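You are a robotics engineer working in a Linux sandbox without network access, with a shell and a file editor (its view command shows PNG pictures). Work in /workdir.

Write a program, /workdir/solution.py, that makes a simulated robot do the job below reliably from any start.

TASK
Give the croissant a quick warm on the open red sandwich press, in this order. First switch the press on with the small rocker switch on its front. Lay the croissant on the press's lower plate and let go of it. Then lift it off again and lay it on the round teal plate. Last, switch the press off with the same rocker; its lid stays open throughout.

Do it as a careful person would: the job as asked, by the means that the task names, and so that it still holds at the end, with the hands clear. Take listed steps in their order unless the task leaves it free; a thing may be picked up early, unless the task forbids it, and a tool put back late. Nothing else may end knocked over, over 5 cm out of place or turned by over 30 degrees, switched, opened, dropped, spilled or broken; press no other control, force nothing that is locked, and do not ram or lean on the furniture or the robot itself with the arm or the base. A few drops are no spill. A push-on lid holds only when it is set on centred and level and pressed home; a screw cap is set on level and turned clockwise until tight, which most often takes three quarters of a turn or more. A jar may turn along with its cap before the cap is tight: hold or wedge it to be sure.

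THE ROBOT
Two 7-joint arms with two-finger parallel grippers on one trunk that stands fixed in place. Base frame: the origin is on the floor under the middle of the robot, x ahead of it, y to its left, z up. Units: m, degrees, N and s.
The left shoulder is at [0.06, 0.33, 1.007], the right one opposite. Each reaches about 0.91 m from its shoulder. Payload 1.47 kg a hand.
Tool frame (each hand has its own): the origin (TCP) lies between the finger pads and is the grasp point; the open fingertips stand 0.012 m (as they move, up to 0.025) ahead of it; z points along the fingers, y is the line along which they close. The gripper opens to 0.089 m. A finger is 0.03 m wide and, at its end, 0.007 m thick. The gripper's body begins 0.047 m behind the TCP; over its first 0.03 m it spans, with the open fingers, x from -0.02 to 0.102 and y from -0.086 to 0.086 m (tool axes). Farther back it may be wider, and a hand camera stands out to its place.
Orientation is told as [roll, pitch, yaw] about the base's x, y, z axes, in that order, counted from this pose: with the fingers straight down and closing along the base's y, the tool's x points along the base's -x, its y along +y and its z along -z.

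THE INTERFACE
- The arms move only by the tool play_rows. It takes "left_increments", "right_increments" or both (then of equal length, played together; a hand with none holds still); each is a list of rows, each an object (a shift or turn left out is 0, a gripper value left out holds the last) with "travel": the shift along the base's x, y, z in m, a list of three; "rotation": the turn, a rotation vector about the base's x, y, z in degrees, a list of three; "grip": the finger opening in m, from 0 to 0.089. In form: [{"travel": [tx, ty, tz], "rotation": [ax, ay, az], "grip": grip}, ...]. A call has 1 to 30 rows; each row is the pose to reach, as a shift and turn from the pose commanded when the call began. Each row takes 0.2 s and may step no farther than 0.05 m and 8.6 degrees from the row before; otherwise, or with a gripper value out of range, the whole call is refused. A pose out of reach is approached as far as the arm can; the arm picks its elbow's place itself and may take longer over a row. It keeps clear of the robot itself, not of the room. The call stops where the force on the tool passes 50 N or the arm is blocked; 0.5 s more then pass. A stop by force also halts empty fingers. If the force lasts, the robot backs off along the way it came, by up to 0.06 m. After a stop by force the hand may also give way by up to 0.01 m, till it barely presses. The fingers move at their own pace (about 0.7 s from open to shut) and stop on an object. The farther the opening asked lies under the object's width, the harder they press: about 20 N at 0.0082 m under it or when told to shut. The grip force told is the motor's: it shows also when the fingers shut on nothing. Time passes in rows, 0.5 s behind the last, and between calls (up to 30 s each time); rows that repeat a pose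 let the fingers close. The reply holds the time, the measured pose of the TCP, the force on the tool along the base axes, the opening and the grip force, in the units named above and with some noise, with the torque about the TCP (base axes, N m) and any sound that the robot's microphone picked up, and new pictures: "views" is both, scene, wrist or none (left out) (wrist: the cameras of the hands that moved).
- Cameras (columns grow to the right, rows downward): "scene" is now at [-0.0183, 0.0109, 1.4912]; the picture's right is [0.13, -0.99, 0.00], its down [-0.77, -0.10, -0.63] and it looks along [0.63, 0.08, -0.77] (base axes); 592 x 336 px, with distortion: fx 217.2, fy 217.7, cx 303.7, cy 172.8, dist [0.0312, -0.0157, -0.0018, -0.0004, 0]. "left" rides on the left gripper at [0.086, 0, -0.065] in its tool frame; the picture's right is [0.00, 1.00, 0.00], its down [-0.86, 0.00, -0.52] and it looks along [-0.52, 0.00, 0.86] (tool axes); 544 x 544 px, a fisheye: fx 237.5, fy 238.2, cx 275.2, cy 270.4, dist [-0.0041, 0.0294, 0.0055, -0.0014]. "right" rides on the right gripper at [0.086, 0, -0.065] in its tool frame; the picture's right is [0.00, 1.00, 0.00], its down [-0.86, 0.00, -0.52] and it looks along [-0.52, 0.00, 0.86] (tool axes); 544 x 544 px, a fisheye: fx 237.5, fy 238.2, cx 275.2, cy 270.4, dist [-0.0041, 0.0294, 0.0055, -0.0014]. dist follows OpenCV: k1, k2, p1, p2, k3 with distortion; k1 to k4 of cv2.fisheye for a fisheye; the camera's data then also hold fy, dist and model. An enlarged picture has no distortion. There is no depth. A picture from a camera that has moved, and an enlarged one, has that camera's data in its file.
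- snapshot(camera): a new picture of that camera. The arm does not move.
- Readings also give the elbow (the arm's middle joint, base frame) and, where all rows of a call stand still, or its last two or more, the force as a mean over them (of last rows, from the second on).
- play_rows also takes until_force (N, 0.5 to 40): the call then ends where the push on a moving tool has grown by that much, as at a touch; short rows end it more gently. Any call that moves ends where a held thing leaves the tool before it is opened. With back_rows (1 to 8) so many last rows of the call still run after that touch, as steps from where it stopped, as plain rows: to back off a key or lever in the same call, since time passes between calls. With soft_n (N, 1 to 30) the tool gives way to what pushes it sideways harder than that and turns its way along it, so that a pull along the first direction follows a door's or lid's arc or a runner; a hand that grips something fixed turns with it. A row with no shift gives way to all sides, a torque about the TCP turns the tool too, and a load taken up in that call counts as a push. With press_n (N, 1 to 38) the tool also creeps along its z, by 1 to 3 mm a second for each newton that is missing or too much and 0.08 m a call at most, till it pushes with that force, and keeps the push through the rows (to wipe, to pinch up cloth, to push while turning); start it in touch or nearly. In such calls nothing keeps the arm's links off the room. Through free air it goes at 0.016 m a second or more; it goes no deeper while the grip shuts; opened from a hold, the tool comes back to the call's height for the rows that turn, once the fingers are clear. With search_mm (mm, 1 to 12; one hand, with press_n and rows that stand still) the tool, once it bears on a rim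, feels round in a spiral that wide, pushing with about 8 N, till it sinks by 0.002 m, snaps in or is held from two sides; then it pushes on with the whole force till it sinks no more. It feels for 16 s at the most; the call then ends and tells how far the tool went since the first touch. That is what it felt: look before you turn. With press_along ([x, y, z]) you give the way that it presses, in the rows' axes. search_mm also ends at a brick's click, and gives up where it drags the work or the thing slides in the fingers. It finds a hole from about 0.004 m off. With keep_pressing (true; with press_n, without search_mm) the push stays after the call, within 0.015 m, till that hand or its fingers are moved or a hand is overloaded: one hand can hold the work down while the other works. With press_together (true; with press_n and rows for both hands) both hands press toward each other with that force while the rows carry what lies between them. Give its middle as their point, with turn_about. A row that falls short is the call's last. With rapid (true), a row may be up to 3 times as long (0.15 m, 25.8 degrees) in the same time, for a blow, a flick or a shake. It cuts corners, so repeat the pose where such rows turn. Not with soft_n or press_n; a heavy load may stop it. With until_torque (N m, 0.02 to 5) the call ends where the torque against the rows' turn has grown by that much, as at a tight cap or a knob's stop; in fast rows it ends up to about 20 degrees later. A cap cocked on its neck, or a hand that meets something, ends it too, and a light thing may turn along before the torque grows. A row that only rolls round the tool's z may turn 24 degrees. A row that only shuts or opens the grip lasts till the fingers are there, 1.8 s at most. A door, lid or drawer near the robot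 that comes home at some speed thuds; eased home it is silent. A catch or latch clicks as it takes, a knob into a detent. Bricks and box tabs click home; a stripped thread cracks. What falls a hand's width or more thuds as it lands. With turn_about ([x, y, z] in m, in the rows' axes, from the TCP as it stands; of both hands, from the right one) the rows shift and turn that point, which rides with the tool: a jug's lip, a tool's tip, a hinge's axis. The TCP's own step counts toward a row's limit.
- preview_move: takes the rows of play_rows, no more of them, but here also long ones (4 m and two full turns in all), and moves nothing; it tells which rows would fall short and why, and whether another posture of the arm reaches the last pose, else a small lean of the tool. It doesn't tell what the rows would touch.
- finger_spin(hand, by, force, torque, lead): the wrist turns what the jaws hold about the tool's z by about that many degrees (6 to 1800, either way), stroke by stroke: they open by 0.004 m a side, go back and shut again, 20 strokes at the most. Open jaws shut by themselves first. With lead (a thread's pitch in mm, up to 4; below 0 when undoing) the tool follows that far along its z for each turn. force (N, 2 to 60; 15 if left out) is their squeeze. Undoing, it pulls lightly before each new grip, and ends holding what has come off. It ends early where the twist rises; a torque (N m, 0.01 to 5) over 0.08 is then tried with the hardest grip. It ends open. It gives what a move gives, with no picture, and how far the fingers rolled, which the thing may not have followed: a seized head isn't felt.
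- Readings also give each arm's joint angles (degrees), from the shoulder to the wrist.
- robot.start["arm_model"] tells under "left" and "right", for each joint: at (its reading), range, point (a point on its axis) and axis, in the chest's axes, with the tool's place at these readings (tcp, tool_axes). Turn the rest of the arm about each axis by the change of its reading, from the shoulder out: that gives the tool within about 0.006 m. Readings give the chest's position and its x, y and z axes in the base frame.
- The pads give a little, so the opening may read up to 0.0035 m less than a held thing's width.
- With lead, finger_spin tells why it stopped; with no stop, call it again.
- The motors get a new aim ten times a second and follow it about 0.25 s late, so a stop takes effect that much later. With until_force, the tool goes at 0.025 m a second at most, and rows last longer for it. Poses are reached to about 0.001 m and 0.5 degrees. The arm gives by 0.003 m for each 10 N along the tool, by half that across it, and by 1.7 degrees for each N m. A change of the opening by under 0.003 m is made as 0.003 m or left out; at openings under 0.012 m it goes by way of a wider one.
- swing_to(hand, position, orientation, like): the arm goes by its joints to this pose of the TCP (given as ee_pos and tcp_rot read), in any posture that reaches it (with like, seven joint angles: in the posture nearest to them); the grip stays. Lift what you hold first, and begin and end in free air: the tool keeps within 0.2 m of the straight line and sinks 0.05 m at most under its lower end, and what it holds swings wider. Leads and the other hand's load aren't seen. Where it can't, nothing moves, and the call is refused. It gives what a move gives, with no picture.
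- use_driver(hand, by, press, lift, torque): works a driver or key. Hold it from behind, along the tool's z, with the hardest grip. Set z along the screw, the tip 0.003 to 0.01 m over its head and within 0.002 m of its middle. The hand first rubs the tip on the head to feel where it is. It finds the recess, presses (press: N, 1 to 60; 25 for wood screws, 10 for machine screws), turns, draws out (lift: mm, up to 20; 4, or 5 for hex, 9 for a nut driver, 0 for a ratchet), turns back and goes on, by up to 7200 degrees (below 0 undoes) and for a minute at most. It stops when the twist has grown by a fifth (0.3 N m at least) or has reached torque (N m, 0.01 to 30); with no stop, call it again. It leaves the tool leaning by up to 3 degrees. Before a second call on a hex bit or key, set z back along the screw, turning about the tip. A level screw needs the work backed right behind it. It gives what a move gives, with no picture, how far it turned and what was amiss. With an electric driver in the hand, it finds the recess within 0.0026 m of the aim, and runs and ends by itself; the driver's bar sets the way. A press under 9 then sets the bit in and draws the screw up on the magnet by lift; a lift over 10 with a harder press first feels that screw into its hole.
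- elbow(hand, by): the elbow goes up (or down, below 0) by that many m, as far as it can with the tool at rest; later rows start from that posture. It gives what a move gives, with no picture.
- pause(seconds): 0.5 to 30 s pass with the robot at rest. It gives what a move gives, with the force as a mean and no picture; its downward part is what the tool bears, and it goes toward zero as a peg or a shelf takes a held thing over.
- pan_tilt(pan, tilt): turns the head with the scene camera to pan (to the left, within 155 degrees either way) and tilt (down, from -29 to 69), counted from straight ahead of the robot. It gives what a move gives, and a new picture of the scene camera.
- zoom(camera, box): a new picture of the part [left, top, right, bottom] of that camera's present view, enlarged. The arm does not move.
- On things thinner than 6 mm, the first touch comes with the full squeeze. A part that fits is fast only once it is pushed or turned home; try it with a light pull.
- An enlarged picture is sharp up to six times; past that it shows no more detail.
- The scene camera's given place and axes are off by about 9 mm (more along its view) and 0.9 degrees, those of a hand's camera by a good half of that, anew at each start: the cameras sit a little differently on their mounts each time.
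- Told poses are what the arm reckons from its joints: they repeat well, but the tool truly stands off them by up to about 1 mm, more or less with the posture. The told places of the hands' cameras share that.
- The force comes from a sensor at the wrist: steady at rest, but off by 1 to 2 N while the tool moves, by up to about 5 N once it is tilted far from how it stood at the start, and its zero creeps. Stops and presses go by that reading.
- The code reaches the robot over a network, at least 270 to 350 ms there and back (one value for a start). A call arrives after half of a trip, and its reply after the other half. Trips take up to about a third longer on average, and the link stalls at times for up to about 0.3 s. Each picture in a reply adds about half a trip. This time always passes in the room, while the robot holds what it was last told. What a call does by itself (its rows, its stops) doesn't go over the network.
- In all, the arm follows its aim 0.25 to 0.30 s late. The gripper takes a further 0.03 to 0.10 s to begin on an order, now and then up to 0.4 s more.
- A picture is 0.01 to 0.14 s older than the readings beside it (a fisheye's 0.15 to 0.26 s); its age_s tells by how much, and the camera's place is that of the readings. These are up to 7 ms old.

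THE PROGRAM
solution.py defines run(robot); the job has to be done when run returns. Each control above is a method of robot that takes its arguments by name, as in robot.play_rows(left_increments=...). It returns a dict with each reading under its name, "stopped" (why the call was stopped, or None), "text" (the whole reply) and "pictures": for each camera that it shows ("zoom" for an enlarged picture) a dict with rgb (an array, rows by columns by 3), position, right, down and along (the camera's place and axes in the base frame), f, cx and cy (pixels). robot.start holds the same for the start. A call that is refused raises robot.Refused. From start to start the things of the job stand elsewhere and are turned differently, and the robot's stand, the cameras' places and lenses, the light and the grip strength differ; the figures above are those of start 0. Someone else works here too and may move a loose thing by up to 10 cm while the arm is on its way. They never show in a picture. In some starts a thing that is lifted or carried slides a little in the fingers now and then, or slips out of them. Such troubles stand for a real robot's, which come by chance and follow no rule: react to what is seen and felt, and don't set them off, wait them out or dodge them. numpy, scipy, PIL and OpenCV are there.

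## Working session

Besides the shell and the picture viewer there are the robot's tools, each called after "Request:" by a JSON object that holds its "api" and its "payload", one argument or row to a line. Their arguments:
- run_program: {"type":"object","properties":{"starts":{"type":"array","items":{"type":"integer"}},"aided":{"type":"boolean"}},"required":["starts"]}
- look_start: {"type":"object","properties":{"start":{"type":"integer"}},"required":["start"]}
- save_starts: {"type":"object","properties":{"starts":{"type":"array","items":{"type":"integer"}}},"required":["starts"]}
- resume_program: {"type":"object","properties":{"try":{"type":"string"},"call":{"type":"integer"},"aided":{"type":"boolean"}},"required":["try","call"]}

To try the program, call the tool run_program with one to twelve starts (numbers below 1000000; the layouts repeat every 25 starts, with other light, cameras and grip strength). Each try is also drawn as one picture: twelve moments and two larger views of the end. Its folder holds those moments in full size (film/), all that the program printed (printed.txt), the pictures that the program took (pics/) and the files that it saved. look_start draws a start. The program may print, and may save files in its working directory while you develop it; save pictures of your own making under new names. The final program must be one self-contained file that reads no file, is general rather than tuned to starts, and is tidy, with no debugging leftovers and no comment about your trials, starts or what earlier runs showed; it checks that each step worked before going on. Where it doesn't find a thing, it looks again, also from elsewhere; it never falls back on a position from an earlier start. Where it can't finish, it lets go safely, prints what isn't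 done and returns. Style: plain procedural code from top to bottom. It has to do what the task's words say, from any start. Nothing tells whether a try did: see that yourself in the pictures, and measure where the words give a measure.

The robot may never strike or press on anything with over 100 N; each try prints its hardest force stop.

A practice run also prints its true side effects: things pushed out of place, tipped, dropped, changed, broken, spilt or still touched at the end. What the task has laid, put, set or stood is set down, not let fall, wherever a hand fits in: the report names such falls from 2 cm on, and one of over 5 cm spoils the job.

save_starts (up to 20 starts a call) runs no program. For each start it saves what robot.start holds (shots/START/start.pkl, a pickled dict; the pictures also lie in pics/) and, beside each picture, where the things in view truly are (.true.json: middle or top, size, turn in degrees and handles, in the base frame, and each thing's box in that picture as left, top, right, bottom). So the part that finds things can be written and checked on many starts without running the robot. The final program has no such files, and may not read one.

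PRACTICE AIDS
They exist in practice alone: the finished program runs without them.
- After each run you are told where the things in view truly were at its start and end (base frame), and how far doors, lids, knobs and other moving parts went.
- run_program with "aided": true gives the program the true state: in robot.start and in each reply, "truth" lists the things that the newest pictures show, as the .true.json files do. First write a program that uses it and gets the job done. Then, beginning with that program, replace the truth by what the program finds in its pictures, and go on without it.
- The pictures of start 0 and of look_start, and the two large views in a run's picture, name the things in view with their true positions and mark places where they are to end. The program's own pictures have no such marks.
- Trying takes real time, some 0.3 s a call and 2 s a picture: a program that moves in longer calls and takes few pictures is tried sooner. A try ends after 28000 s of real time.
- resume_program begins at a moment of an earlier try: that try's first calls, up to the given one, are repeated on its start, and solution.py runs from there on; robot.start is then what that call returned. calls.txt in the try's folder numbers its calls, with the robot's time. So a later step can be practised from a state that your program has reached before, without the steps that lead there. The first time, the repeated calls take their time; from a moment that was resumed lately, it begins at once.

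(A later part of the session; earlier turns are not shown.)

```bash
cd /workdir/dev && ls -la && cat p1_head.py p2_see.py
```

```text
total 76
drwxr-xr-x 2 agent agent  4096 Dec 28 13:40 .
drwxr-xr-x 7 agent agent  4096 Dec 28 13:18 ..
-rw-r--r-- 1 agent agent  1365 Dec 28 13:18 e1.py
-rw-r--r-- 1 agent agent  1967 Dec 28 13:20 e2.py
-rw-r--r-- 1 agent agent  1757 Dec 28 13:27 e3.py
-rw-r--r-- 1 agent agent  1498 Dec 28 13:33 e4.py
-rw-r--r-- 1 agent agent  2221 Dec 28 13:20 lib0.py
-rw-r--r-- 1 agent agent   625 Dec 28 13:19 mont.py
-rw-r--r-- 1 agent agent   504 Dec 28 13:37 p1_head.py
-rw-r--r-- 1 agent agent 15540 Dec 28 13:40 p2_see.py
-rw-r--r-- 1 agent agent 11206 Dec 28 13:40 p3_plan.py
-rw-r--r-- 1 agent agent  1960 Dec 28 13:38 t_cal.py
-rw-r--r-- 1 agent agent  2034 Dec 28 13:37 t_fit.py
-rw-r--r-- 1 agent agent  1606 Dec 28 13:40 t_plan.py
"""Warm the croissant on the open sandwich press and lay it on the teal plate.

Lengths are in metres and angles in degrees. A pose is a pair (position, axes) in the base frame.
The press's own frame has its origin under the middle of the lower plate, u towards the hinge,
v to the left and the height z of the base frame.
"""
import itertools

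import cv2
import numpy as np
from scipy.ndimage import map_coordinates
from scipy.optimize import least_squares
from scipy.spatial.transform import Rotation

WORKTOP = 0.9
UP = np.array([0.0, 0.0, 1.0])
HANDS = {'left': 1, 'right': -1}

# The sandwich press, in its own frame.
GRILL_HALF = (0.102, 0.14)
GRILL_TOP = WORKTOP + 0.058
PRESS_FRONT = -0.1145
ROCKER_FACE = -0.123
ROCKER_MIDDLE = WORKTOP + 0.028
ROCKER_LEVER = 0.007

PLATE_RADIUS = 0.095
PLATE_WELL = WORKTOP + 0.009
PLATE_RIM = WORKTOP + 0.016

# The croissant is modelled as a slightly bent chain of balls.
CROISSANT_HALF_HEIGHT = 0.027
CHAIN_ALONG = np.linspace(-0.058, 0.058, 15)
CHAIN_RADIUS = 0.0318 - 0.0192 * np.abs(CHAIN_ALONG / 0.058) ** 1.44
CHAIN_BEND = 0.0166 * (CHAIN_ALONG / 0.058) ** 2


# ---------------------------------------------------------------- geometry

def turn(axes, degrees):
    return Rotation.from_euler(axes, degrees, degrees=True).as_matrix()


def heading_of(vector):
    return np.degrees(np.arctan2(vector[1], vector[0]))


def wrap(degrees, period=360):
    return (degrees + period / 2) % period - period / 2


def tool_axes(heading, tilt):
    """The fingers lean from straight down towards the heading, with the camera on top."""
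    return turn('ZY', [heading, -tilt]) @ np.diag([1.0, -1.0, -1.0])


def to_base(frame, points):
    return frame[0] + np.asarray(points, float) @ frame[1].T


def to_frame(frame, points):
    return (np.asarray(points, float) - frame[0]) @ frame[1]


def grid(*axes):
    return np.stack(np.meshgrid(*axes, indexing='ij'), -1).reshape(-1, len(axes)).astype(float)


# ---------------------------------------------------------------- pictures

def project(pic, points):
    """Columns and rows at which points of the base frame show; negative where they are out of view."""
    offset = np.asarray(points, float) - pic['position']
    x, y, z = offset @ pic['right'], offset @ pic['down'], offset @ pic['along']
    k = pic['dist']
    radius = np.hypot(x, y) + 1e-9
    angle = np.arctan2(radius, z)
    if pic['model'] == 'fisheye':
        bent = angle * (1 + k[0] * angle ** 2 + k[1] * angle ** 4 + k[2] * angle ** 6 + k[3] * angle ** 8)
        a, b = x * bent / radius, y * bent / radius
        seen = bent * pic['f'] < 0.485 * pic['rgb'].shape[1]
    else:
        seen = angle < 1.05
        a, b = x / np.where(seen, z, 1), y / np.where(seen, z, 1)
        r2 = a * a + b * b
        gain = 1 + k[0] * r2 + k[1] * r2 ** 2 + k[4] * r2 ** 3
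        a, b = (a * gain + 2 * k[2] * a * b + k[3] * (r2 + 2 * a * a),
                b * gain + 2 * k[3] * a * b + k[2] * (r2 + 2 * b * b))
    return np.where(seen, pic['cx'] + pic['f'] * a, -9), np.where(seen, pic['cy'] + pic['fy'] * b, -9)


def sight_lines(pic, pixels):
    """Unit vectors of the base frame through pixels given as (column, row)."""
    lens = np.array([[pic['f'], 0, pic['cx']], [0, pic['fy'], pic['cy']], [0, 0, 1]])
    undo = cv2.fisheye.undistortPoints if pic['model'] == 'fisheye' else cv2.undistortPoints
    flat = undo(np.asarray(pixels, float).reshape(-1, 1, 2), lens, np.asarray(pic['dist'], float))[:, 0]
    lines = flat[:, :1] * pic['right'] + flat[:, 1:] * pic['down'] + pic['along']
    return lines / np.linalg.norm(lines, axis=1, keepdims=True)


def on_level(pic, pixels, height):
    """Where the pixels lie if they are at this height."""
    lines = sight_lines(pic, pixels)
    return pic['position'] + lines * (height - pic['position'][2]) / np.minimum(lines[:, 2:], -0.05)


def sample(pic, layer, points, unseen=0.0):
    """The values of one of the picture's layers at points of the base frame."""
    columns, rows = project(pic, points)
    return map_coordinates(pic[layer], [rows, columns], order=1, cval=unseen)


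def with_colours(picture):
    """The picture with layers for the colours that matter, taken relative to its own white."""
    rgb = cv2.GaussianBlur(picture['rgb'].astype(np.float32), (0, 0), 0.7)
    spots = rgb[::4, ::4].reshape(-1, 3)
    paleness = spots.min(axis=1)
    low, high = np.percentile(paleness, [78, 95])
    white = np.median(spots[(paleness >= low) & (paleness <= high)], axis=0)
    hue, saturation, value = cv2.split(cv2.cvtColor(rgb / np.maximum(white, 1), cv2.COLOR_RGB2HSV))
    layers = {
        'value': value,
        'saturation': saturation,
        'dark': np.clip((0.58 - value) / 0.22, 0, 1) * np.clip((0.75 - saturation * (value > 0.25)) / 0.3, 0, 1),
        'red': ((hue < 12) | (hue > 330)) & (saturation > 0.42) & (value > 0.25),
        'crust': (hue > 13) & (hue < 52) & (saturation > 0.43) & (value > 0.25),
        'teal': (hue > 145) & (hue < 203) & (saturation > 0.13) & (value > 0.4),
        'pale': (saturation < 0.3) & (value > 0.68),
    }
    return {**picture, **{name: layer.astype(np.float32) for name, layer in layers.items()}}


def outlines(pic, layer, least_area):
    """The outlines of the largest patches of one colour, as pixels."""
    mask = pic[layer].astype(np.uint8)
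    mask = cv2.morphologyEx(mask, cv2.MORPH_OPEN, np.ones((3, 3), np.uint8))
    mask = cv2.morphologyEx(mask, cv2.MORPH_CLOSE, np.ones((5, 5), np.uint8))
    found = sorted(cv2.findContours(mask, cv2.RETR_EXTERNAL, cv2.CHAIN_APPROX_NONE)[0], key=cv2.contourArea)
    return [outline[:, 0] for outline in found[::-1][:5] if cv2.contourArea(outline) >= least_area]


# ---------------------------------------------------------------- finding things

def press_match(pic, guesses, gap):
    """How well each guess (x, y, heading) explains a black plate with a red front and a black lid."""
    depth, width = GRILL_HALF
    front = grid([-depth], np.linspace(-0.125, 0.125, 12), [GRILL_TOP - 0.009])
    back = grid([depth], [-0.13, -0.115, 0.115, 0.13], [GRILL_TOP - 0.003])
    left = grid(np.linspace(-0.08, 0.09, 6), [width], [GRILL_TOP - 0.005])
    edge = np.vstack([front, back, left, left * [1, -1, 1]])
    outward = gap * np.repeat([[-1, 0, 0], [1, 0, 0], [0, 1, 0], [0, -1, 0]], [12, 4, 6, 6], axis=0)
    face = grid([PRESS_FRONT], np.linspace(-0.12, 0.12, 12), [ROCKER_MIDDLE + 0.004])
    plate = grid([-0.06, 0, 0.06], [-0.1, 0, 0.1], [GRILL_TOP])
    lid = grid([0.145], [-0.09, 0, 0.09], [GRILL_TOP + 0.08, GRILL_TOP + 0.12])
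    axes = turn('z', guesses[:, 2:]).transpose(0, 2, 1)
    origins = guesses[:, None] * [1, 1, 0]

    def mean(layer, points, unseen=0.0):
        return sample(pic, layer, origins + points @ axes, unseen).mean(axis=1)

    return (0.45 * (mean('dark', edge - outward) - mean('dark', edge + outward, 1.0))
            + 0.3 * (mean('red', face) - mean('red', face - [0.025, 0, 0]))
            + 0.15 * mean('dark', plate) + 0.1 * mean('dark', lid))


def find_press(pic):
    """The press's frame and how well it fits (at most 1), or None."""
    rows, columns = np.nonzero(pic['red'])
    if len(rows) < 30:
        return None
    pixels = np.stack([columns, rows], axis=1)[::max(1, len(rows) // 120)]
    guesses = np.array([[*(spot - turn('z', heading) @ [PRESS_FRONT, v, 0])[:2], heading]
                        for heading in range(-80, 81, 10) for v in (-0.09, -0.03, 0.03, 0.09)
                        for spot in on_level(pic, pixels, ROCKER_MIDDLE)])
    best = guesses[np.argmax(press_match(pic, guesses, 0.025))]
    steps = grid(*[np.arange(-3, 4)] * 3) * [1, 1, 350]
    for step, gap in ((0.008, 0.02), (0.004, 0.012), (0.002, 0.007), (0.001, 0.004), (0.0005, 0.003)):
        guesses = best + steps * step
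        match = press_match(pic, guesses, gap)
        best = guesses[match > match.max() - 0.004].mean(axis=0)
    fit = press_match(pic, best[None], 0.012)[0]
    return {'frame': (best * [1, 1, 0], turn('z', best[2])), 'fit': fit} if fit > 0.6 else None


def find_rocker(pic, press):
    """The rocker is the red bump that stands out of the press's front: its v, or None."""
    us, vs = np.arange(-0.15, -0.09, 0.0005), np.arange(-0.135, 0.135, 0.0005)
    red = sample(pic, 'red', to_base(press, grid(us, vs, [ROCKER_MIDDLE]))).reshape(len(us), -1) > 0.5
    front = np.where(red.any(axis=0), us[red.argmax(axis=0)], us[-1])
    bump = [min(np.median(front[i - 26:i - 17]), np.median(front[i + 18:i + 27])) - np.median(front[i - 9:i + 10])
            for i in range(26, len(vs) - 26)]
    if max(bump) < 0.0025:
        return None
    i = 26 + int(np.argmax(bump))
    near = slice(i - 26, i + 27)
    return vs[near][front[near] < front[i] + 0.5 * max(bump)].mean()


def camera_shift(pic, pose):
    """How far a hand camera sits from its told place (tool axes), by the outline of its open fingers."""
    inner, outer, tip = 0.0445, 0.0515, 0.0125
    edge = np.vstack([grid(np.linspace(-0.01, 0.01, 5), [inner], [tip]),
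                      grid([0.0138], [0.047, 0.048, 0.049, 0.05], [tip - 0.0012]),
                      grid([0.015], [outer], np.linspace(0.003, 0.008, 3)),
                      grid([-0.015], [inner], np.linspace(-0.018, 0.006, 5))])
    outward = np.repeat([[0, -0.5, 0.7], [0.7, 0, 0.7], [0, 1, 0], [-0.7, -0.7, 0]], [5, 4, 3, 5], axis=0)
    edge, outward = (np.vstack([one, one * [1, -1, 1]]) for one in (edge, outward))
    best = np.zeros(3)
    for step, gap in ((0.002, 0.003), (0.0007, 0.0015), (0.0003, 0.001)):
        shifts = best + step * grid(*[np.arange(-6, 7)] * 3)
        inside, outside = (sample(pic, 'dark', to_base(pose, edge + side * gap * outward - shifts[:, None]))
                           for side in (-1, 1))
        match = (inside - outside).mean(axis=1)
        best = shifts[match > match.max() - 0.01].mean(axis=0)
    return {'shift': best, 'fit': match.max()}


def lamp_lit(pic, press, rocker):
    """Whether the pilot lamp beside the rocker glows."""
    spots = grid(np.arange(-0.128, -0.106, 0.001), rocker + np.arange(0.012, 0.034, 0.001), [ROCKER_MIDDLE])
    return sample(pic, 'value', to_base(press, spots))


def find_plate(pic):
    """The middle of the teal plate's well and how much of its rim shows, or None."""
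    found = []
    for outline in outlines(pic, 'teal', 80):
        rim = on_level(pic, outline[::max(1, len(outline) // 200)], PLATE_RIM)[:, :2]
        guesses = rim.mean(axis=0) + grid(*[np.arange(-0.09, 0.09, 0.005)] * 2)
        misses = np.linalg.norm(rim - guesses[:, None], axis=2) - PLATE_RADIUS
        guess = guesses[np.argmin(np.clip(np.abs(misses), 0, 0.01).sum(axis=1))]
        fit = least_squares(lambda c: np.linalg.norm(rim - c, axis=1) - PLATE_RADIUS, guess,
                            loss='cauchy', f_scale=0.003)
        on_rim = rim[np.abs(fit.fun) < 0.008] - fit.x
        arc = len(set(heading_of(on_rim.T) // 15)) / 24
        if arc > 0.35 and np.mean(fit.fun > 0.015) < 0.05:
            found.append({'middle': np.array([*fit.x, PLATE_WELL]), 'fit': arc})
    return max(found, key=lambda plate: plate['fit'], default=None)


def chain_gaps(shape, origin, lines):
    """How far each sight line passes outside a croissant (x, y, z, heading, dip, bend)."""
    along = turn('ZY', shape[3:5])
    balls = shape[:3] + np.outer(CHAIN_ALONG, along[:, 0]) + np.outer(shape[5] * CHAIN_BEND, along[:, 1]) - origin
    apart = np.sqrt(np.maximum((balls ** 2).sum(axis=1) - (lines @ balls.T) ** 2, 0))
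    return (apart - CHAIN_RADIUS).min(axis=1)


def resting_height(world, spot):
    """The height of the middle of a croissant that lies at this spot."""
    u, v, _ = to_frame(world['press'], [spot[0], spot[1], 0])
    if abs(u) < GRILL_HALF[0] and abs(v) < GRILL_HALF[1]:
        return GRILL_TOP + CROISSANT_HALF_HEIGHT
    if world['plate'] is not None and np.linalg.norm(spot[:2] - world['plate'][:2]) < PLATE_RADIUS:
        return PLATE_WELL + CROISSANT_HALF_HEIGHT
    return WORKTOP + CROISSANT_HALF_HEIGHT


def fit_croissant(pic, outline, guess, slack):
    """Fits the chain to an outline. Height and dip may leave the guess by about slack."""
    lines = sight_lines(pic, outline[::max(1, len(outline) // 120)])
    grain = 0.0012 + 0.004 * np.linalg.norm(guess[:3] - pic['position'])

    def misses(shape):
        gaps = chain_gaps(shape, pic['position'], lines) / grain
        hidden = -np.sqrt(np.log1p(gaps ** 2))
        return np.concatenate([np.where(gaps < 0, hidden, gaps), (shape[[2, 4]] - guess[[2, 4]]) / slack * 3,
                               [10 * max(abs(shape[5]) - 1, 0)]])

    fit = least_squares(misses, guess, x_scale=[0.01, 0.01, 0.01, 10, 10, 1], loss='soft_l1', f_scale=2, max_nfev=40)
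    frame = fit.x[:3], turn('ZY', fit.x[3:5])
    gaps = chain_gaps(fit.x, pic['position'], lines) / grain
    spine = to_base(frame, np.column_stack([CHAIN_ALONG, fit.x[5] * CHAIN_BEND, 0 * CHAIN_BEND]))
    crust = sample(pic, 'crust', spine) > 0.3
    if crust.mean() < 0.45 or np.percentile(sample(pic, 'value', spine)[crust], 75) < 0.5:
        return None
    quality = np.mean(np.abs(gaps) < 1.5) - 2 * np.mean(gaps > 2.5) - 0.5 * np.mean(sample(pic, 'pale', spine))
    return {'frame': frame, 'fit': quality, 'cost': fit.cost / len(lines)}


def find_croissant(world, pic):
    """The frame of the croissant where it lies (x along it) and how well it fits, or None."""
    found = []
    for outline in outlines(pic, 'crust', 60):
        fits = []
        for height in np.array([WORKTOP, PLATE_WELL, GRILL_TOP]) + CROISSANT_HALF_HEIGHT:
            spots = on_level(pic, outline, height)
            middle = spots.mean(axis=0)
            if np.linalg.norm(middle[:2]) > 1.4 or np.ptp(spots, axis=0).max() > 0.25:
                continue
            heading = heading_of(np.linalg.eigh(np.cov(spots[:, :2].T))[1][:, 1])
            for swivel, bend in itertools.product((0, 60, 120), (-1, 1)):
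                fit = fit_croissant(pic, outline, np.array([*middle, heading + swivel, 0, bend]), [0.0005, 0.5])
                if fit:
                    fit['rests'] = abs(resting_height(world, fit['frame'][0]) - height) < 0.003
                    fits.append(fit)
        if not fits:
            continue
        best = min(fits, key=lambda fit: fit['cost'] * (1 if fit['rests'] else 3))
        middle, axes = best['frame']
        leaning = [fit_croissant(pic, outline, np.array([*middle, heading_of(axes[:, 0]), dip, bend]), [0.03, 30])
                   for dip, bend in itertools.product((-15, 15), (-1, 1))]
        leaning = min(filter(None, leaning), key=lambda fit: fit['cost'], default=best)
        found.append(leaning if leaning['cost'] < (0.45 if best['rests'] else 1) * best['cost'] else best)
    return max((fit for fit in found if fit['fit'] > 0.35), key=lambda fit: fit['fit'], default=None)


def find_held_croissant(pic, expected):
    """The frame of the croissant in the fingers, near the expected one, or None."""
    middle, axes = expected
    guess = [*middle, heading_of(axes[:, 0]), -np.degrees(np.arcsin(axes[2, 0]))]
    fits = [fit_croissant(pic, outline, np.array([*guess, bend]), [0.006, 8])
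            for outline in outlines(pic, 'crust', 3000) for bend in (-1, 1)]
    best = min(filter(None, fits), key=lambda fit: fit['cost'], default=None)
    return best if best and best['fit'] > 0.3 else None


def find_neighbour(pic, press, side):
    """The front (u) and near side (v) of the dark appliance on one side of the press, or None."""
    spots = grid(np.arange(-0.24, 0.12, 0.002), side * np.arange(0.21, 0.75, 0.002), [WORKTOP + 0.012])
    dark = (sample(pic, 'value', to_base(press, spots), 1.0) < 0.36).reshape(-1, 270)
    dark &= (sample(pic, 'saturation', to_base(press, spots)) < 0.45).reshape(-1, 270)
    dark = cv2.morphologyEx(dark.astype(np.uint8), cv2.MORPH_OPEN, np.ones((7, 7), np.uint8)).ravel() > 0
    if dark.sum() < 60:
        return None
    return spots[dark, 0].min(), side * (side * spots[dark, 1]).min()
```

```bash
cd /workdir/dev && cat p3_plan.py && cat t_plan.py && cat lib0.py
```

```text
# ---------------------------------------------------------------- planning

SHOULDER = np.array([0.06, 0.33, 1.007])
WRIST_BEHIND_TCP = 0.247
WRIST_ASIDE = 0.076
LONGEST_ARM = 0.643
SHORTEST_ARM = 0.26
OPEN = 0.089
HOVER = 0.065
CARRY_HEIGHT = 0.02
FINGERTIP_CORNER = np.array([0.015, 0.0, 0.025])


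def hand_balls(opening):
    """The gripper as balls (x, y, z, radius) in its tool frame."""
    half = opening / 2
    tip = 0.025 - 0.013 * (opening / OPEN) ** 4
    side = np.array([[0.0115, half + 0.0035, tip - 0.0035, 0.0035], [-0.0115, half + 0.0035, tip - 0.0035, 0.0035],
                     [0.008, half + 0.007, tip - 0.018, 0.007], [-0.008, half + 0.007, tip - 0.018, 0.007],
                     [0, half + 0.008, tip - 0.042, 0.014], [0, 0.046 + 0.64 * half, tip - 0.077, 0.012],
                     [0.012, 0.04, -0.058, 0.014], [-0.01, 0.04, -0.058, 0.014], [-0.01, 0.014, -0.058, 0.014],
                     [0, 0.02, -0.095, 0.034], [0, 0.014, -0.135, 0.037]])
    middle = np.array([[-0.043, 0, -0.092, 0.018], [-0.043, 0, -0.108, 0.018], [0.094, 0, -0.082, 0.023],
                       [0.06, 0, -0.11, 0.012], [0, 0, -0.175, 0.05], [0, 0, -0.25, 0.047]])
    return np.vstack([side, side * [1, -1, 1, 1], middle])


def croissant_balls(frame):
    """The croissant as balls in the coordinates that its frame is given in."""
    along = CHAIN_ALONG[::2]
    return np.column_stack([to_base(frame, np.outer(along, [1, 0, 0])), np.full(len(along), CROISSANT_HALF_HEIGHT)])


def obstacles(world):
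    """What stands on the worktop, as boxes (lowest corner, highest corner) in the press's frame."""
    boxes = [([PRESS_FRONT - 0.004, -0.153, 0], [0.2, 0.153, GRILL_TOP]),
             ([0.1, -0.16, 0], [0.3, 0.16, WORKTOP + 0.4]),
             ([0.21, -2, 0], [1, 2, 2])]
    for front, side in world['neighbours']:
        low, high = sorted([side - 0.008 * np.sign(side), 2 * np.sign(side)])
        boxes += [([front - 0.008, low, 0], [1, high, WORKTOP + 0.3]),
                  ([front - 0.06, low, WORKTOP + 0.2], [1, high, WORKTOP + 0.28])]
    if world['plate'] is not None:
        u, v, _ = to_frame(world['press'], world['plate'])
        boxes.append(([u - 0.09, v - 0.09, 0], [u + 0.09, v + 0.09, PLATE_WELL + 0.002]))
    return np.array(boxes, float)


def room_for(world, hand, positions, axes, balls, avoid=None):
    """For each tool pose: the reach left over, the gap over things below and the gap to things beside it."""
    shoulder = SHOULDER * [1, HANDS[hand], 1]
    along = axes[:, :, 2]
    flange = positions - WRIST_BEHIND_TCP * along
    inward = shoulder - flange
    inward -= along * (inward * along).sum(axis=1, keepdims=True)
    inward /= np.linalg.norm(inward, axis=1, keepdims=True)
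    stretch = np.linalg.norm(flange + WRIST_ASIDE * inward - shoulder, axis=1)
    facing = heading_of((axes[:, :, 0] + along).T) - heading_of((positions - shoulder).T)
    reach = np.where((stretch > SHORTEST_ARM) & (np.abs(wrap(facing)) < 105), LONGEST_ARM - stretch, -1)

    usable = reach > 0
    wrists = np.stack([flange + WRIST_ASIDE * (np.cos(a) * inward + np.sin(a) * np.cross(along, inward))
                       for a in (-1, 0, 1)], axis=1)[usable]
    forearms = [wrists + part * (shoulder - wrists) for part in (0, 0.13, 0.26)]
    centres = np.concatenate([positions[usable, None] + balls[:, :3] @ axes[usable].transpose(0, 2, 1), *forearms], axis=1)
    radii = np.concatenate([balls[:, 3], np.full(9, 0.05)])
    below, beside = np.full(len(reach), -1.0), np.full(len(reach), -1.0)
    low, near = centres[:, :, 2] - WORKTOP, np.ones(centres.shape[:2])
    u, v, z = to_frame(world['press'], centres).astype(np.float32).transpose(2, 0, 1)
    for lowest, highest in obstacles(world):
        gap = np.sqrt(sum(np.maximum(np.maximum(lowest[i] - c, c - highest[i]), 0) ** 2 for i, c in enumerate((u, v, z))))
        if highest[2] <= GRILL_TOP:
            low = np.minimum(low, gap)
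        else:
            near = np.minimum(near, gap)
    if avoid is not None:
        for ball in croissant_balls(avoid):
            near = np.minimum(near, np.linalg.norm(centres - ball[:3], axis=2) - ball[3] - 0.005)
    below[usable], beside[usable] = (low - radii).min(axis=1), (near - radii).min(axis=1)
    return reach, below, beside, wrap(facing)


def pose_cost(world, hand, positions, axes, balls, avoid=None):
    """Low for tool poses with reach and room to spare, infinite for impossible ones."""
    reach, below, beside, facing = room_for(world, hand, positions, axes, balls, avoid)
    cost = (1.5 * np.maximum(1 - reach / 0.04, 0) ** 2 + 2 * np.maximum(1 - beside / 0.03, 0) ** 2
            + np.maximum(1 - below / 0.007, 0) ** 2 + 0.5 * (facing / 90) ** 2)
    return np.where((reach > 0) & (below > 0.001) & (beside > 0), cost, np.inf)


def all_grasps():
    """Ways to hold the croissant across its middle: tool poses in its frame, the way out, and their cost."""
    end, pitch, roll, skew = grid([0, 180], [0, 15, 25, 35, 42, 49, 55], [-27, -20, -10, 0, 10, 20, 27], [-20, -10, 0, 10, 20]).T
    axes = turn('ZXY', np.column_stack([end + skew, roll, -pitch])) @ np.diag([1.0, -1.0, -1.0])
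    depth = 0.007 + 0.007 * np.minimum((pitch / 55) ** 4 + np.abs(roll) / 27, 1)
    out = turn('ZXY', np.column_stack([end + skew, roll, -0.4 * pitch]))[:, :, 2]
    return {'position': 0.002 * axes[:, :, 0] - depth[:, None] * axes[:, :, 2], 'axes': axes, 'out': out,
            'cost': 1.5 * (roll / 27) ** 2 + 1.5 * (skew / 20) ** 2 + 0.5 * (pitch / 55) ** 6}


GRASPS = all_grasps()


def grasp_costs(world, hand, frames, chosen=slice(None)):
    """The cost of each chosen grasp (columns) on a croissant in each of the frames (rows)."""
    middles, turns = np.array([frame[0] for frame in frames]), np.array([frame[1] for frame in frames])
    positions = (middles[:, None] + GRASPS['position'][chosen] @ turns.transpose(0, 2, 1)).reshape(-1, 3)
    axes = (turns[:, None] @ GRASPS['axes'][chosen]).reshape(-1, 3, 3)
    out = (GRASPS['out'][chosen] @ turns.transpose(0, 2, 1)).reshape(-1, 3)
    cost = pose_cost(world, hand, positions, axes, np.vstack([hand_balls(OPEN), hand_balls(0.062)[:2], hand_balls(0.062)[11:13]]))
    usable = np.isfinite(cost)
    cost[usable] += 0.3 * pose_cost(world, hand, (positions + HOVER * out)[usable], axes[usable], hand_balls(OPEN))
    return cost.reshape(len(frames), -1)


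def lying_frames(spots):
    """Croissant frames at each spot, turned every way."""
    return [(spot + CROISSANT_HALF_HEIGHT * UP, turn('z', heading)) for spot in spots for heading in range(0, 360, 10)]


def plate_goals(world):
    frames = lying_frames([world['plate']])
    return frames, np.zeros(len(frames))


def grill_goals(world):
    """Places on the lower plate, each with the cost of being off its middle and of going on to the teal plate."""
    frames = lying_frames(to_base(world['press'], grid([-0.04, -0.025, -0.005], np.linspace(-0.06, 0.06, 5), [GRILL_TOP])))
    ends = np.array([to_frame(world['press'], to_base(frame, [[-0.068, 0, 0], [0.068, 0, 0]])) for frame in frames])
    frames = [frame for frame, pair in zip(frames, ends) if (np.abs(pair[:, :2]) < GRILL_HALF).all()]
    offsets = np.array([to_frame(world['press'], frame[0])[:2] for frame in frames])
    return frames, 0.3 * ((offsets / [0.04, 0.06]) ** 2).sum(axis=1) + onward_costs(world, frames, plate_goals(world))


def onward_costs(world, frames, goals):
    """For a croissant in each of the frames, the cost of the best way to move it to one of the goals."""
    plain = np.nonzero(GRASPS['cost'] < 1.3)[0]
    costs = []
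    for hand in HANDS:
        placing = (grasp_costs(world, hand, goals[0], plain) + goals[1][:, None]).min(axis=0)
        usable = np.isfinite(placing)
        if usable.any():
            costs.append((grasp_costs(world, hand, frames, plain[usable]) + (placing + GRASPS['cost'][plain])[usable]).min(axis=1))
    return np.min(costs, axis=0) if costs else np.full(len(frames), np.inf)


def transfer_options(world, croissant, goals):
    """(cost, hand, grasp, goal frame) for moving the croissant to one of the goals, the best first."""
    frames = [frame for frame, cost in zip(*goals) if np.isfinite(cost)]
    options = []
    for hand in HANDS:
        taking = grasp_costs(world, hand, [croissant])[0] + GRASPS['cost']
        usable = np.array([grasp for grasp in np.argsort(taking)[:80] if np.isfinite(taking[grasp])])
        if len(usable) == 0 or not frames:
            continue
        swivel = np.abs(wrap(np.array([heading_of(frame[1][:, 0]) for frame in frames]) - heading_of(croissant[1][:, 0])))
        total = grasp_costs(world, hand, frames, usable) + taking[usable]
        total += (goals[1][np.isfinite(goals[1])] + 0.2 * (swivel / 90) ** 2 + 3 * (swivel > 150))[:, None]
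        options += [(costs.min(), hand, grasp, frames[costs.argmin()]) for grasp, costs in zip(usable, total.T)]
    return sorted((option for option in options if np.isfinite(option[0])), key=lambda option: option[0])


def between(start, end, parts):
    """Tool axes these parts of the way from start to end."""
    swivel = Rotation.from_matrix(end @ start.T).as_rotvec()
    return Rotation.from_rotvec(np.outer(parts, swivel)).as_matrix() @ start


def find_route(world, hand, start, end, balls, avoid=None, low=False):
    """Tool poses from start to end that keep clear of everything, by way of one corner if need be, or None."""
    ends = room_for(world, hand, np.array([start[0], end[0]]), np.array([start[1], end[1]]), balls, avoid)
    need_below, need_beside = min(0.015, ends[1].min() - 0.001), min(0.025, ends[2].min() - 0.001)
    lifts = np.arange(0, 0.161, 0.01 if low else 0.02)
    corners = [((start[0] + end[0]) / 2 + world['press'][1] @ [u, v, 0], part) for u, v, part in
               sorted(grid([0, 0.05, -0.05, -0.1, -0.16, -0.23], [0, -0.08, 0.08, -0.16, 0.16], [0.5, 0, 1]).tolist(),
                      key=lambda way: np.hypot(way[0], way[1]) + 0.1 * abs(way[2] - 0.5))]
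    parts = np.linspace(0, 1, 25)
    for corner, part in corners:
        positions = np.column_stack([np.interp(parts, [0, 0.5, 1], column) for column in zip(start[0], corner, end[0])])
        if low:
            positions[:, 2] = min(start[0][2], end[0][2])
        axes = between(start[1], end[1], np.interp(parts, [0, 0.5, 1], [0, part, 1]))
        lifted = (positions[:, None] + np.outer(lifts, UP)).reshape(-1, 3)
        reach, below, beside, _ = room_for(world, hand, lifted, np.repeat(axes, len(lifts), axis=0), balls, avoid)
        free = ((reach > 0) & (below > need_below) & (beside > need_beside)).reshape(len(parts), -1)
        needed = np.pad(free.argmax(axis=1), 1, 'edge')
        chosen = np.maximum(needed[1:-1], np.maximum(needed[:-2], needed[2:]))
        if free[np.arange(len(parts)), chosen].all():
            positions[:, 2] += lifts[chosen]
            return [*zip(positions[1:-1], axes[1:-1]), end]
    return None


def grasp_pose(frame, grasp, out=0.0):
    """The tool's pose for a grasp on a croissant in this frame, or that far out from it."""
    return to_base(frame, GRASPS['position'][grasp] + out * GRASPS['out'][grasp]), frame[1] @ GRASPS['axes'][grasp]
exec(open('p1_head.py').read()+open('p2_see.py').read()+open('p3_plan.py').read())
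import json,time,sys
G=grid([0, 180], [0, 15, 25, 35, 42, 49, 55], [-27, -20, -10, 0, 10, 20, 27], [-20, -10, 0, 10, 20])
def layout(s):
    T={}
    for c in ['scene','left','right']:
        for t in json.load(open(f'../shots/{s}/pics/000_{c}.true.json'))['things']: T[t['name']]=t
    pp=T['second sandwich press plate']
    w={'press':(np.array(pp['top'][:2]+[0.]),turn('z',pp['yaw']+90)),'plate':np.array(T['teal plate']['centre'][:2]+[PLATE_WELL]),'neighbours':[(-0.122,-0.44),(-0.145,0.41)]}
    return w,(np.array(T['croissant']['centre']),turn('z',T['croissant']['yaw']))
def desc(w,o):
    return '%.1f %s g%s -> %s h%d'%(o[0],o[1][0],G[o[2]][1:].astype(int),(to_frame(w['press'],o[3][0])[:2]*1000).round().astype(int),wrap(heading_of(o[3][1][:,0])+G[o[2]][0]))
if __name__=='__main__':
  for s in range(25):
    w,c=layout(s); t0=time.time()
    gg=grill_goals(w); o=transfer_options(w,c,gg); t1=time.time()
    if not o: print(s,'NONE',np.min(gg[1]),[np.min(grasp_costs(w,h,[c])) for h in HANDS]); continue
    o2=transfer_options(w,o[0][3],plate_goals(w))
    rr=[]
    for a,oo in ((c,o[0]),(o[0][3],o2[0])):
        _,h,g,goal=oo
        A=grasp_pose(a,g);B=grasp_pose(goal,g)
        balls=np.vstack([hand_balls(0.06),croissant_balls((to_frame(A,a[0]),A[1].T@a[1]))])
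        r=find_route(w,h,(A[0]+CARRY_HEIGHT*UP,A[1]),(B[0]+CARRY_HEIGHT*UP,B[1]),balls,low=True)
        rr.append(r and round(max(p[0][2] for p in r),3))
    print(s,desc(w,o[0]),'|',desc(w,o2[0]),rr,'%.1fs %.1fs'%(t1-t0,time.time()-t1))
import numpy as np, cv2, pickle
from scipy.spatial.transform import Rotation as Rot
R0=np.diag([-1.,1.,-1.])
def rpy2R(rpy): return Rot.from_euler('xyz',rpy,degrees=True).as_matrix()@R0
def R2rpy(R): return Rot.from_matrix(R@R0).as_euler('xyz',degrees=True)
def toolR(head,tilt,roll=0):
    """fingers lean toward heading by tilt from straight down; roll 0: camera on top"""
    return (Rot.from_euler('z',head,degrees=True)*Rot.from_euler('y',-tilt,degrees=True)*Rot.from_euler('z',180+roll,degrees=True)).as_matrix()@R0
S={}
def keep(r):
    S['last']=r; return r
def pose(h):
    r=S['last']; return np.array(r[h+'_ee_pos']),rpy2R(r[h+'_tcp_rot'])
def rows_to(p0,Ra,p1,Rb,step=0.04,ang=7.5,grip=None):
    rv=Rot.from_matrix(Rb@Ra.T).as_rotvec(degrees=True); d=np.array(p1)-p0
    n=int(max(1,np.ceil(np.linalg.norm(d)/step),np.ceil(np.linalg.norm(rv)/ang)))
    rows=[{'travel':(d*k/n).tolist(),'rotation':(rv*k/n).tolist()} for k in range(1,n+1)]
    if grip is not None:
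        for r in rows: r['grip']=grip
    return rows
def move(robot,h,p,R=None,step=0.04,grip=None,**kw):
    p0,Ra=pose(h)
    if R is None: R=Ra
    r=keep(robot.play_rows(**{h+'_increments':rows_to(p0,Ra,p,R,step,grip=grip)},**kw))
    return r
def show(tag,r,h):
    print(tag,r['time_s'],r['stopped'],r[h+'_ee_pos'],r[h+'_tcp_rot'],'F',r[h+'_contact_force'],'w',r[h+'_gripper_width'],r[h+'_gripper_force'],r[h+'_joint angles'])
def proj(pic,P):
    d=np.atleast_2d(P)-pic['position']
    x,y,z=d@pic['right'],d@pic['down'],d@pic['along']
    if pic.get('model')=='fisheye':
        r=np.hypot(x,y)+1e-12; t=np.arctan2(r,z); k=pic['dist']
        s=t*(1+k[0]*t**2+k[1]*t**4+k[2]*t**6+k[3]*t**8)/r
        a,b=x*s,y*s
    else:
        a,b=x/z,y/z
        if 'dist' in pic:
            k=pic['dist']; r2=a*a+b*b; g=1+k[0]*r2+k[1]*r2**2+k[4]*r2**3
            a,b=a*g+2*k[2]*a*b+k[3]*(r2+2*a*a), b*g+k[2]*(r2+2*b*b)+2*k[3]*a*b
    return np.stack([pic['cx']+pic['f']*a,pic['cy']+pic.get('fy',pic['f'])*b],-1)
def zoom_at(robot,h,pic,P,half):
    u,v=proj(pic,P)[0]
    return robot.zoom(camera=h,box=[int(u-half),int(v-half),int(u+half),int(v+half)])['pictures']['zoom']
def truth(r,n):
    return [t for t in r['truth'] if t['name']==n][0]
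```

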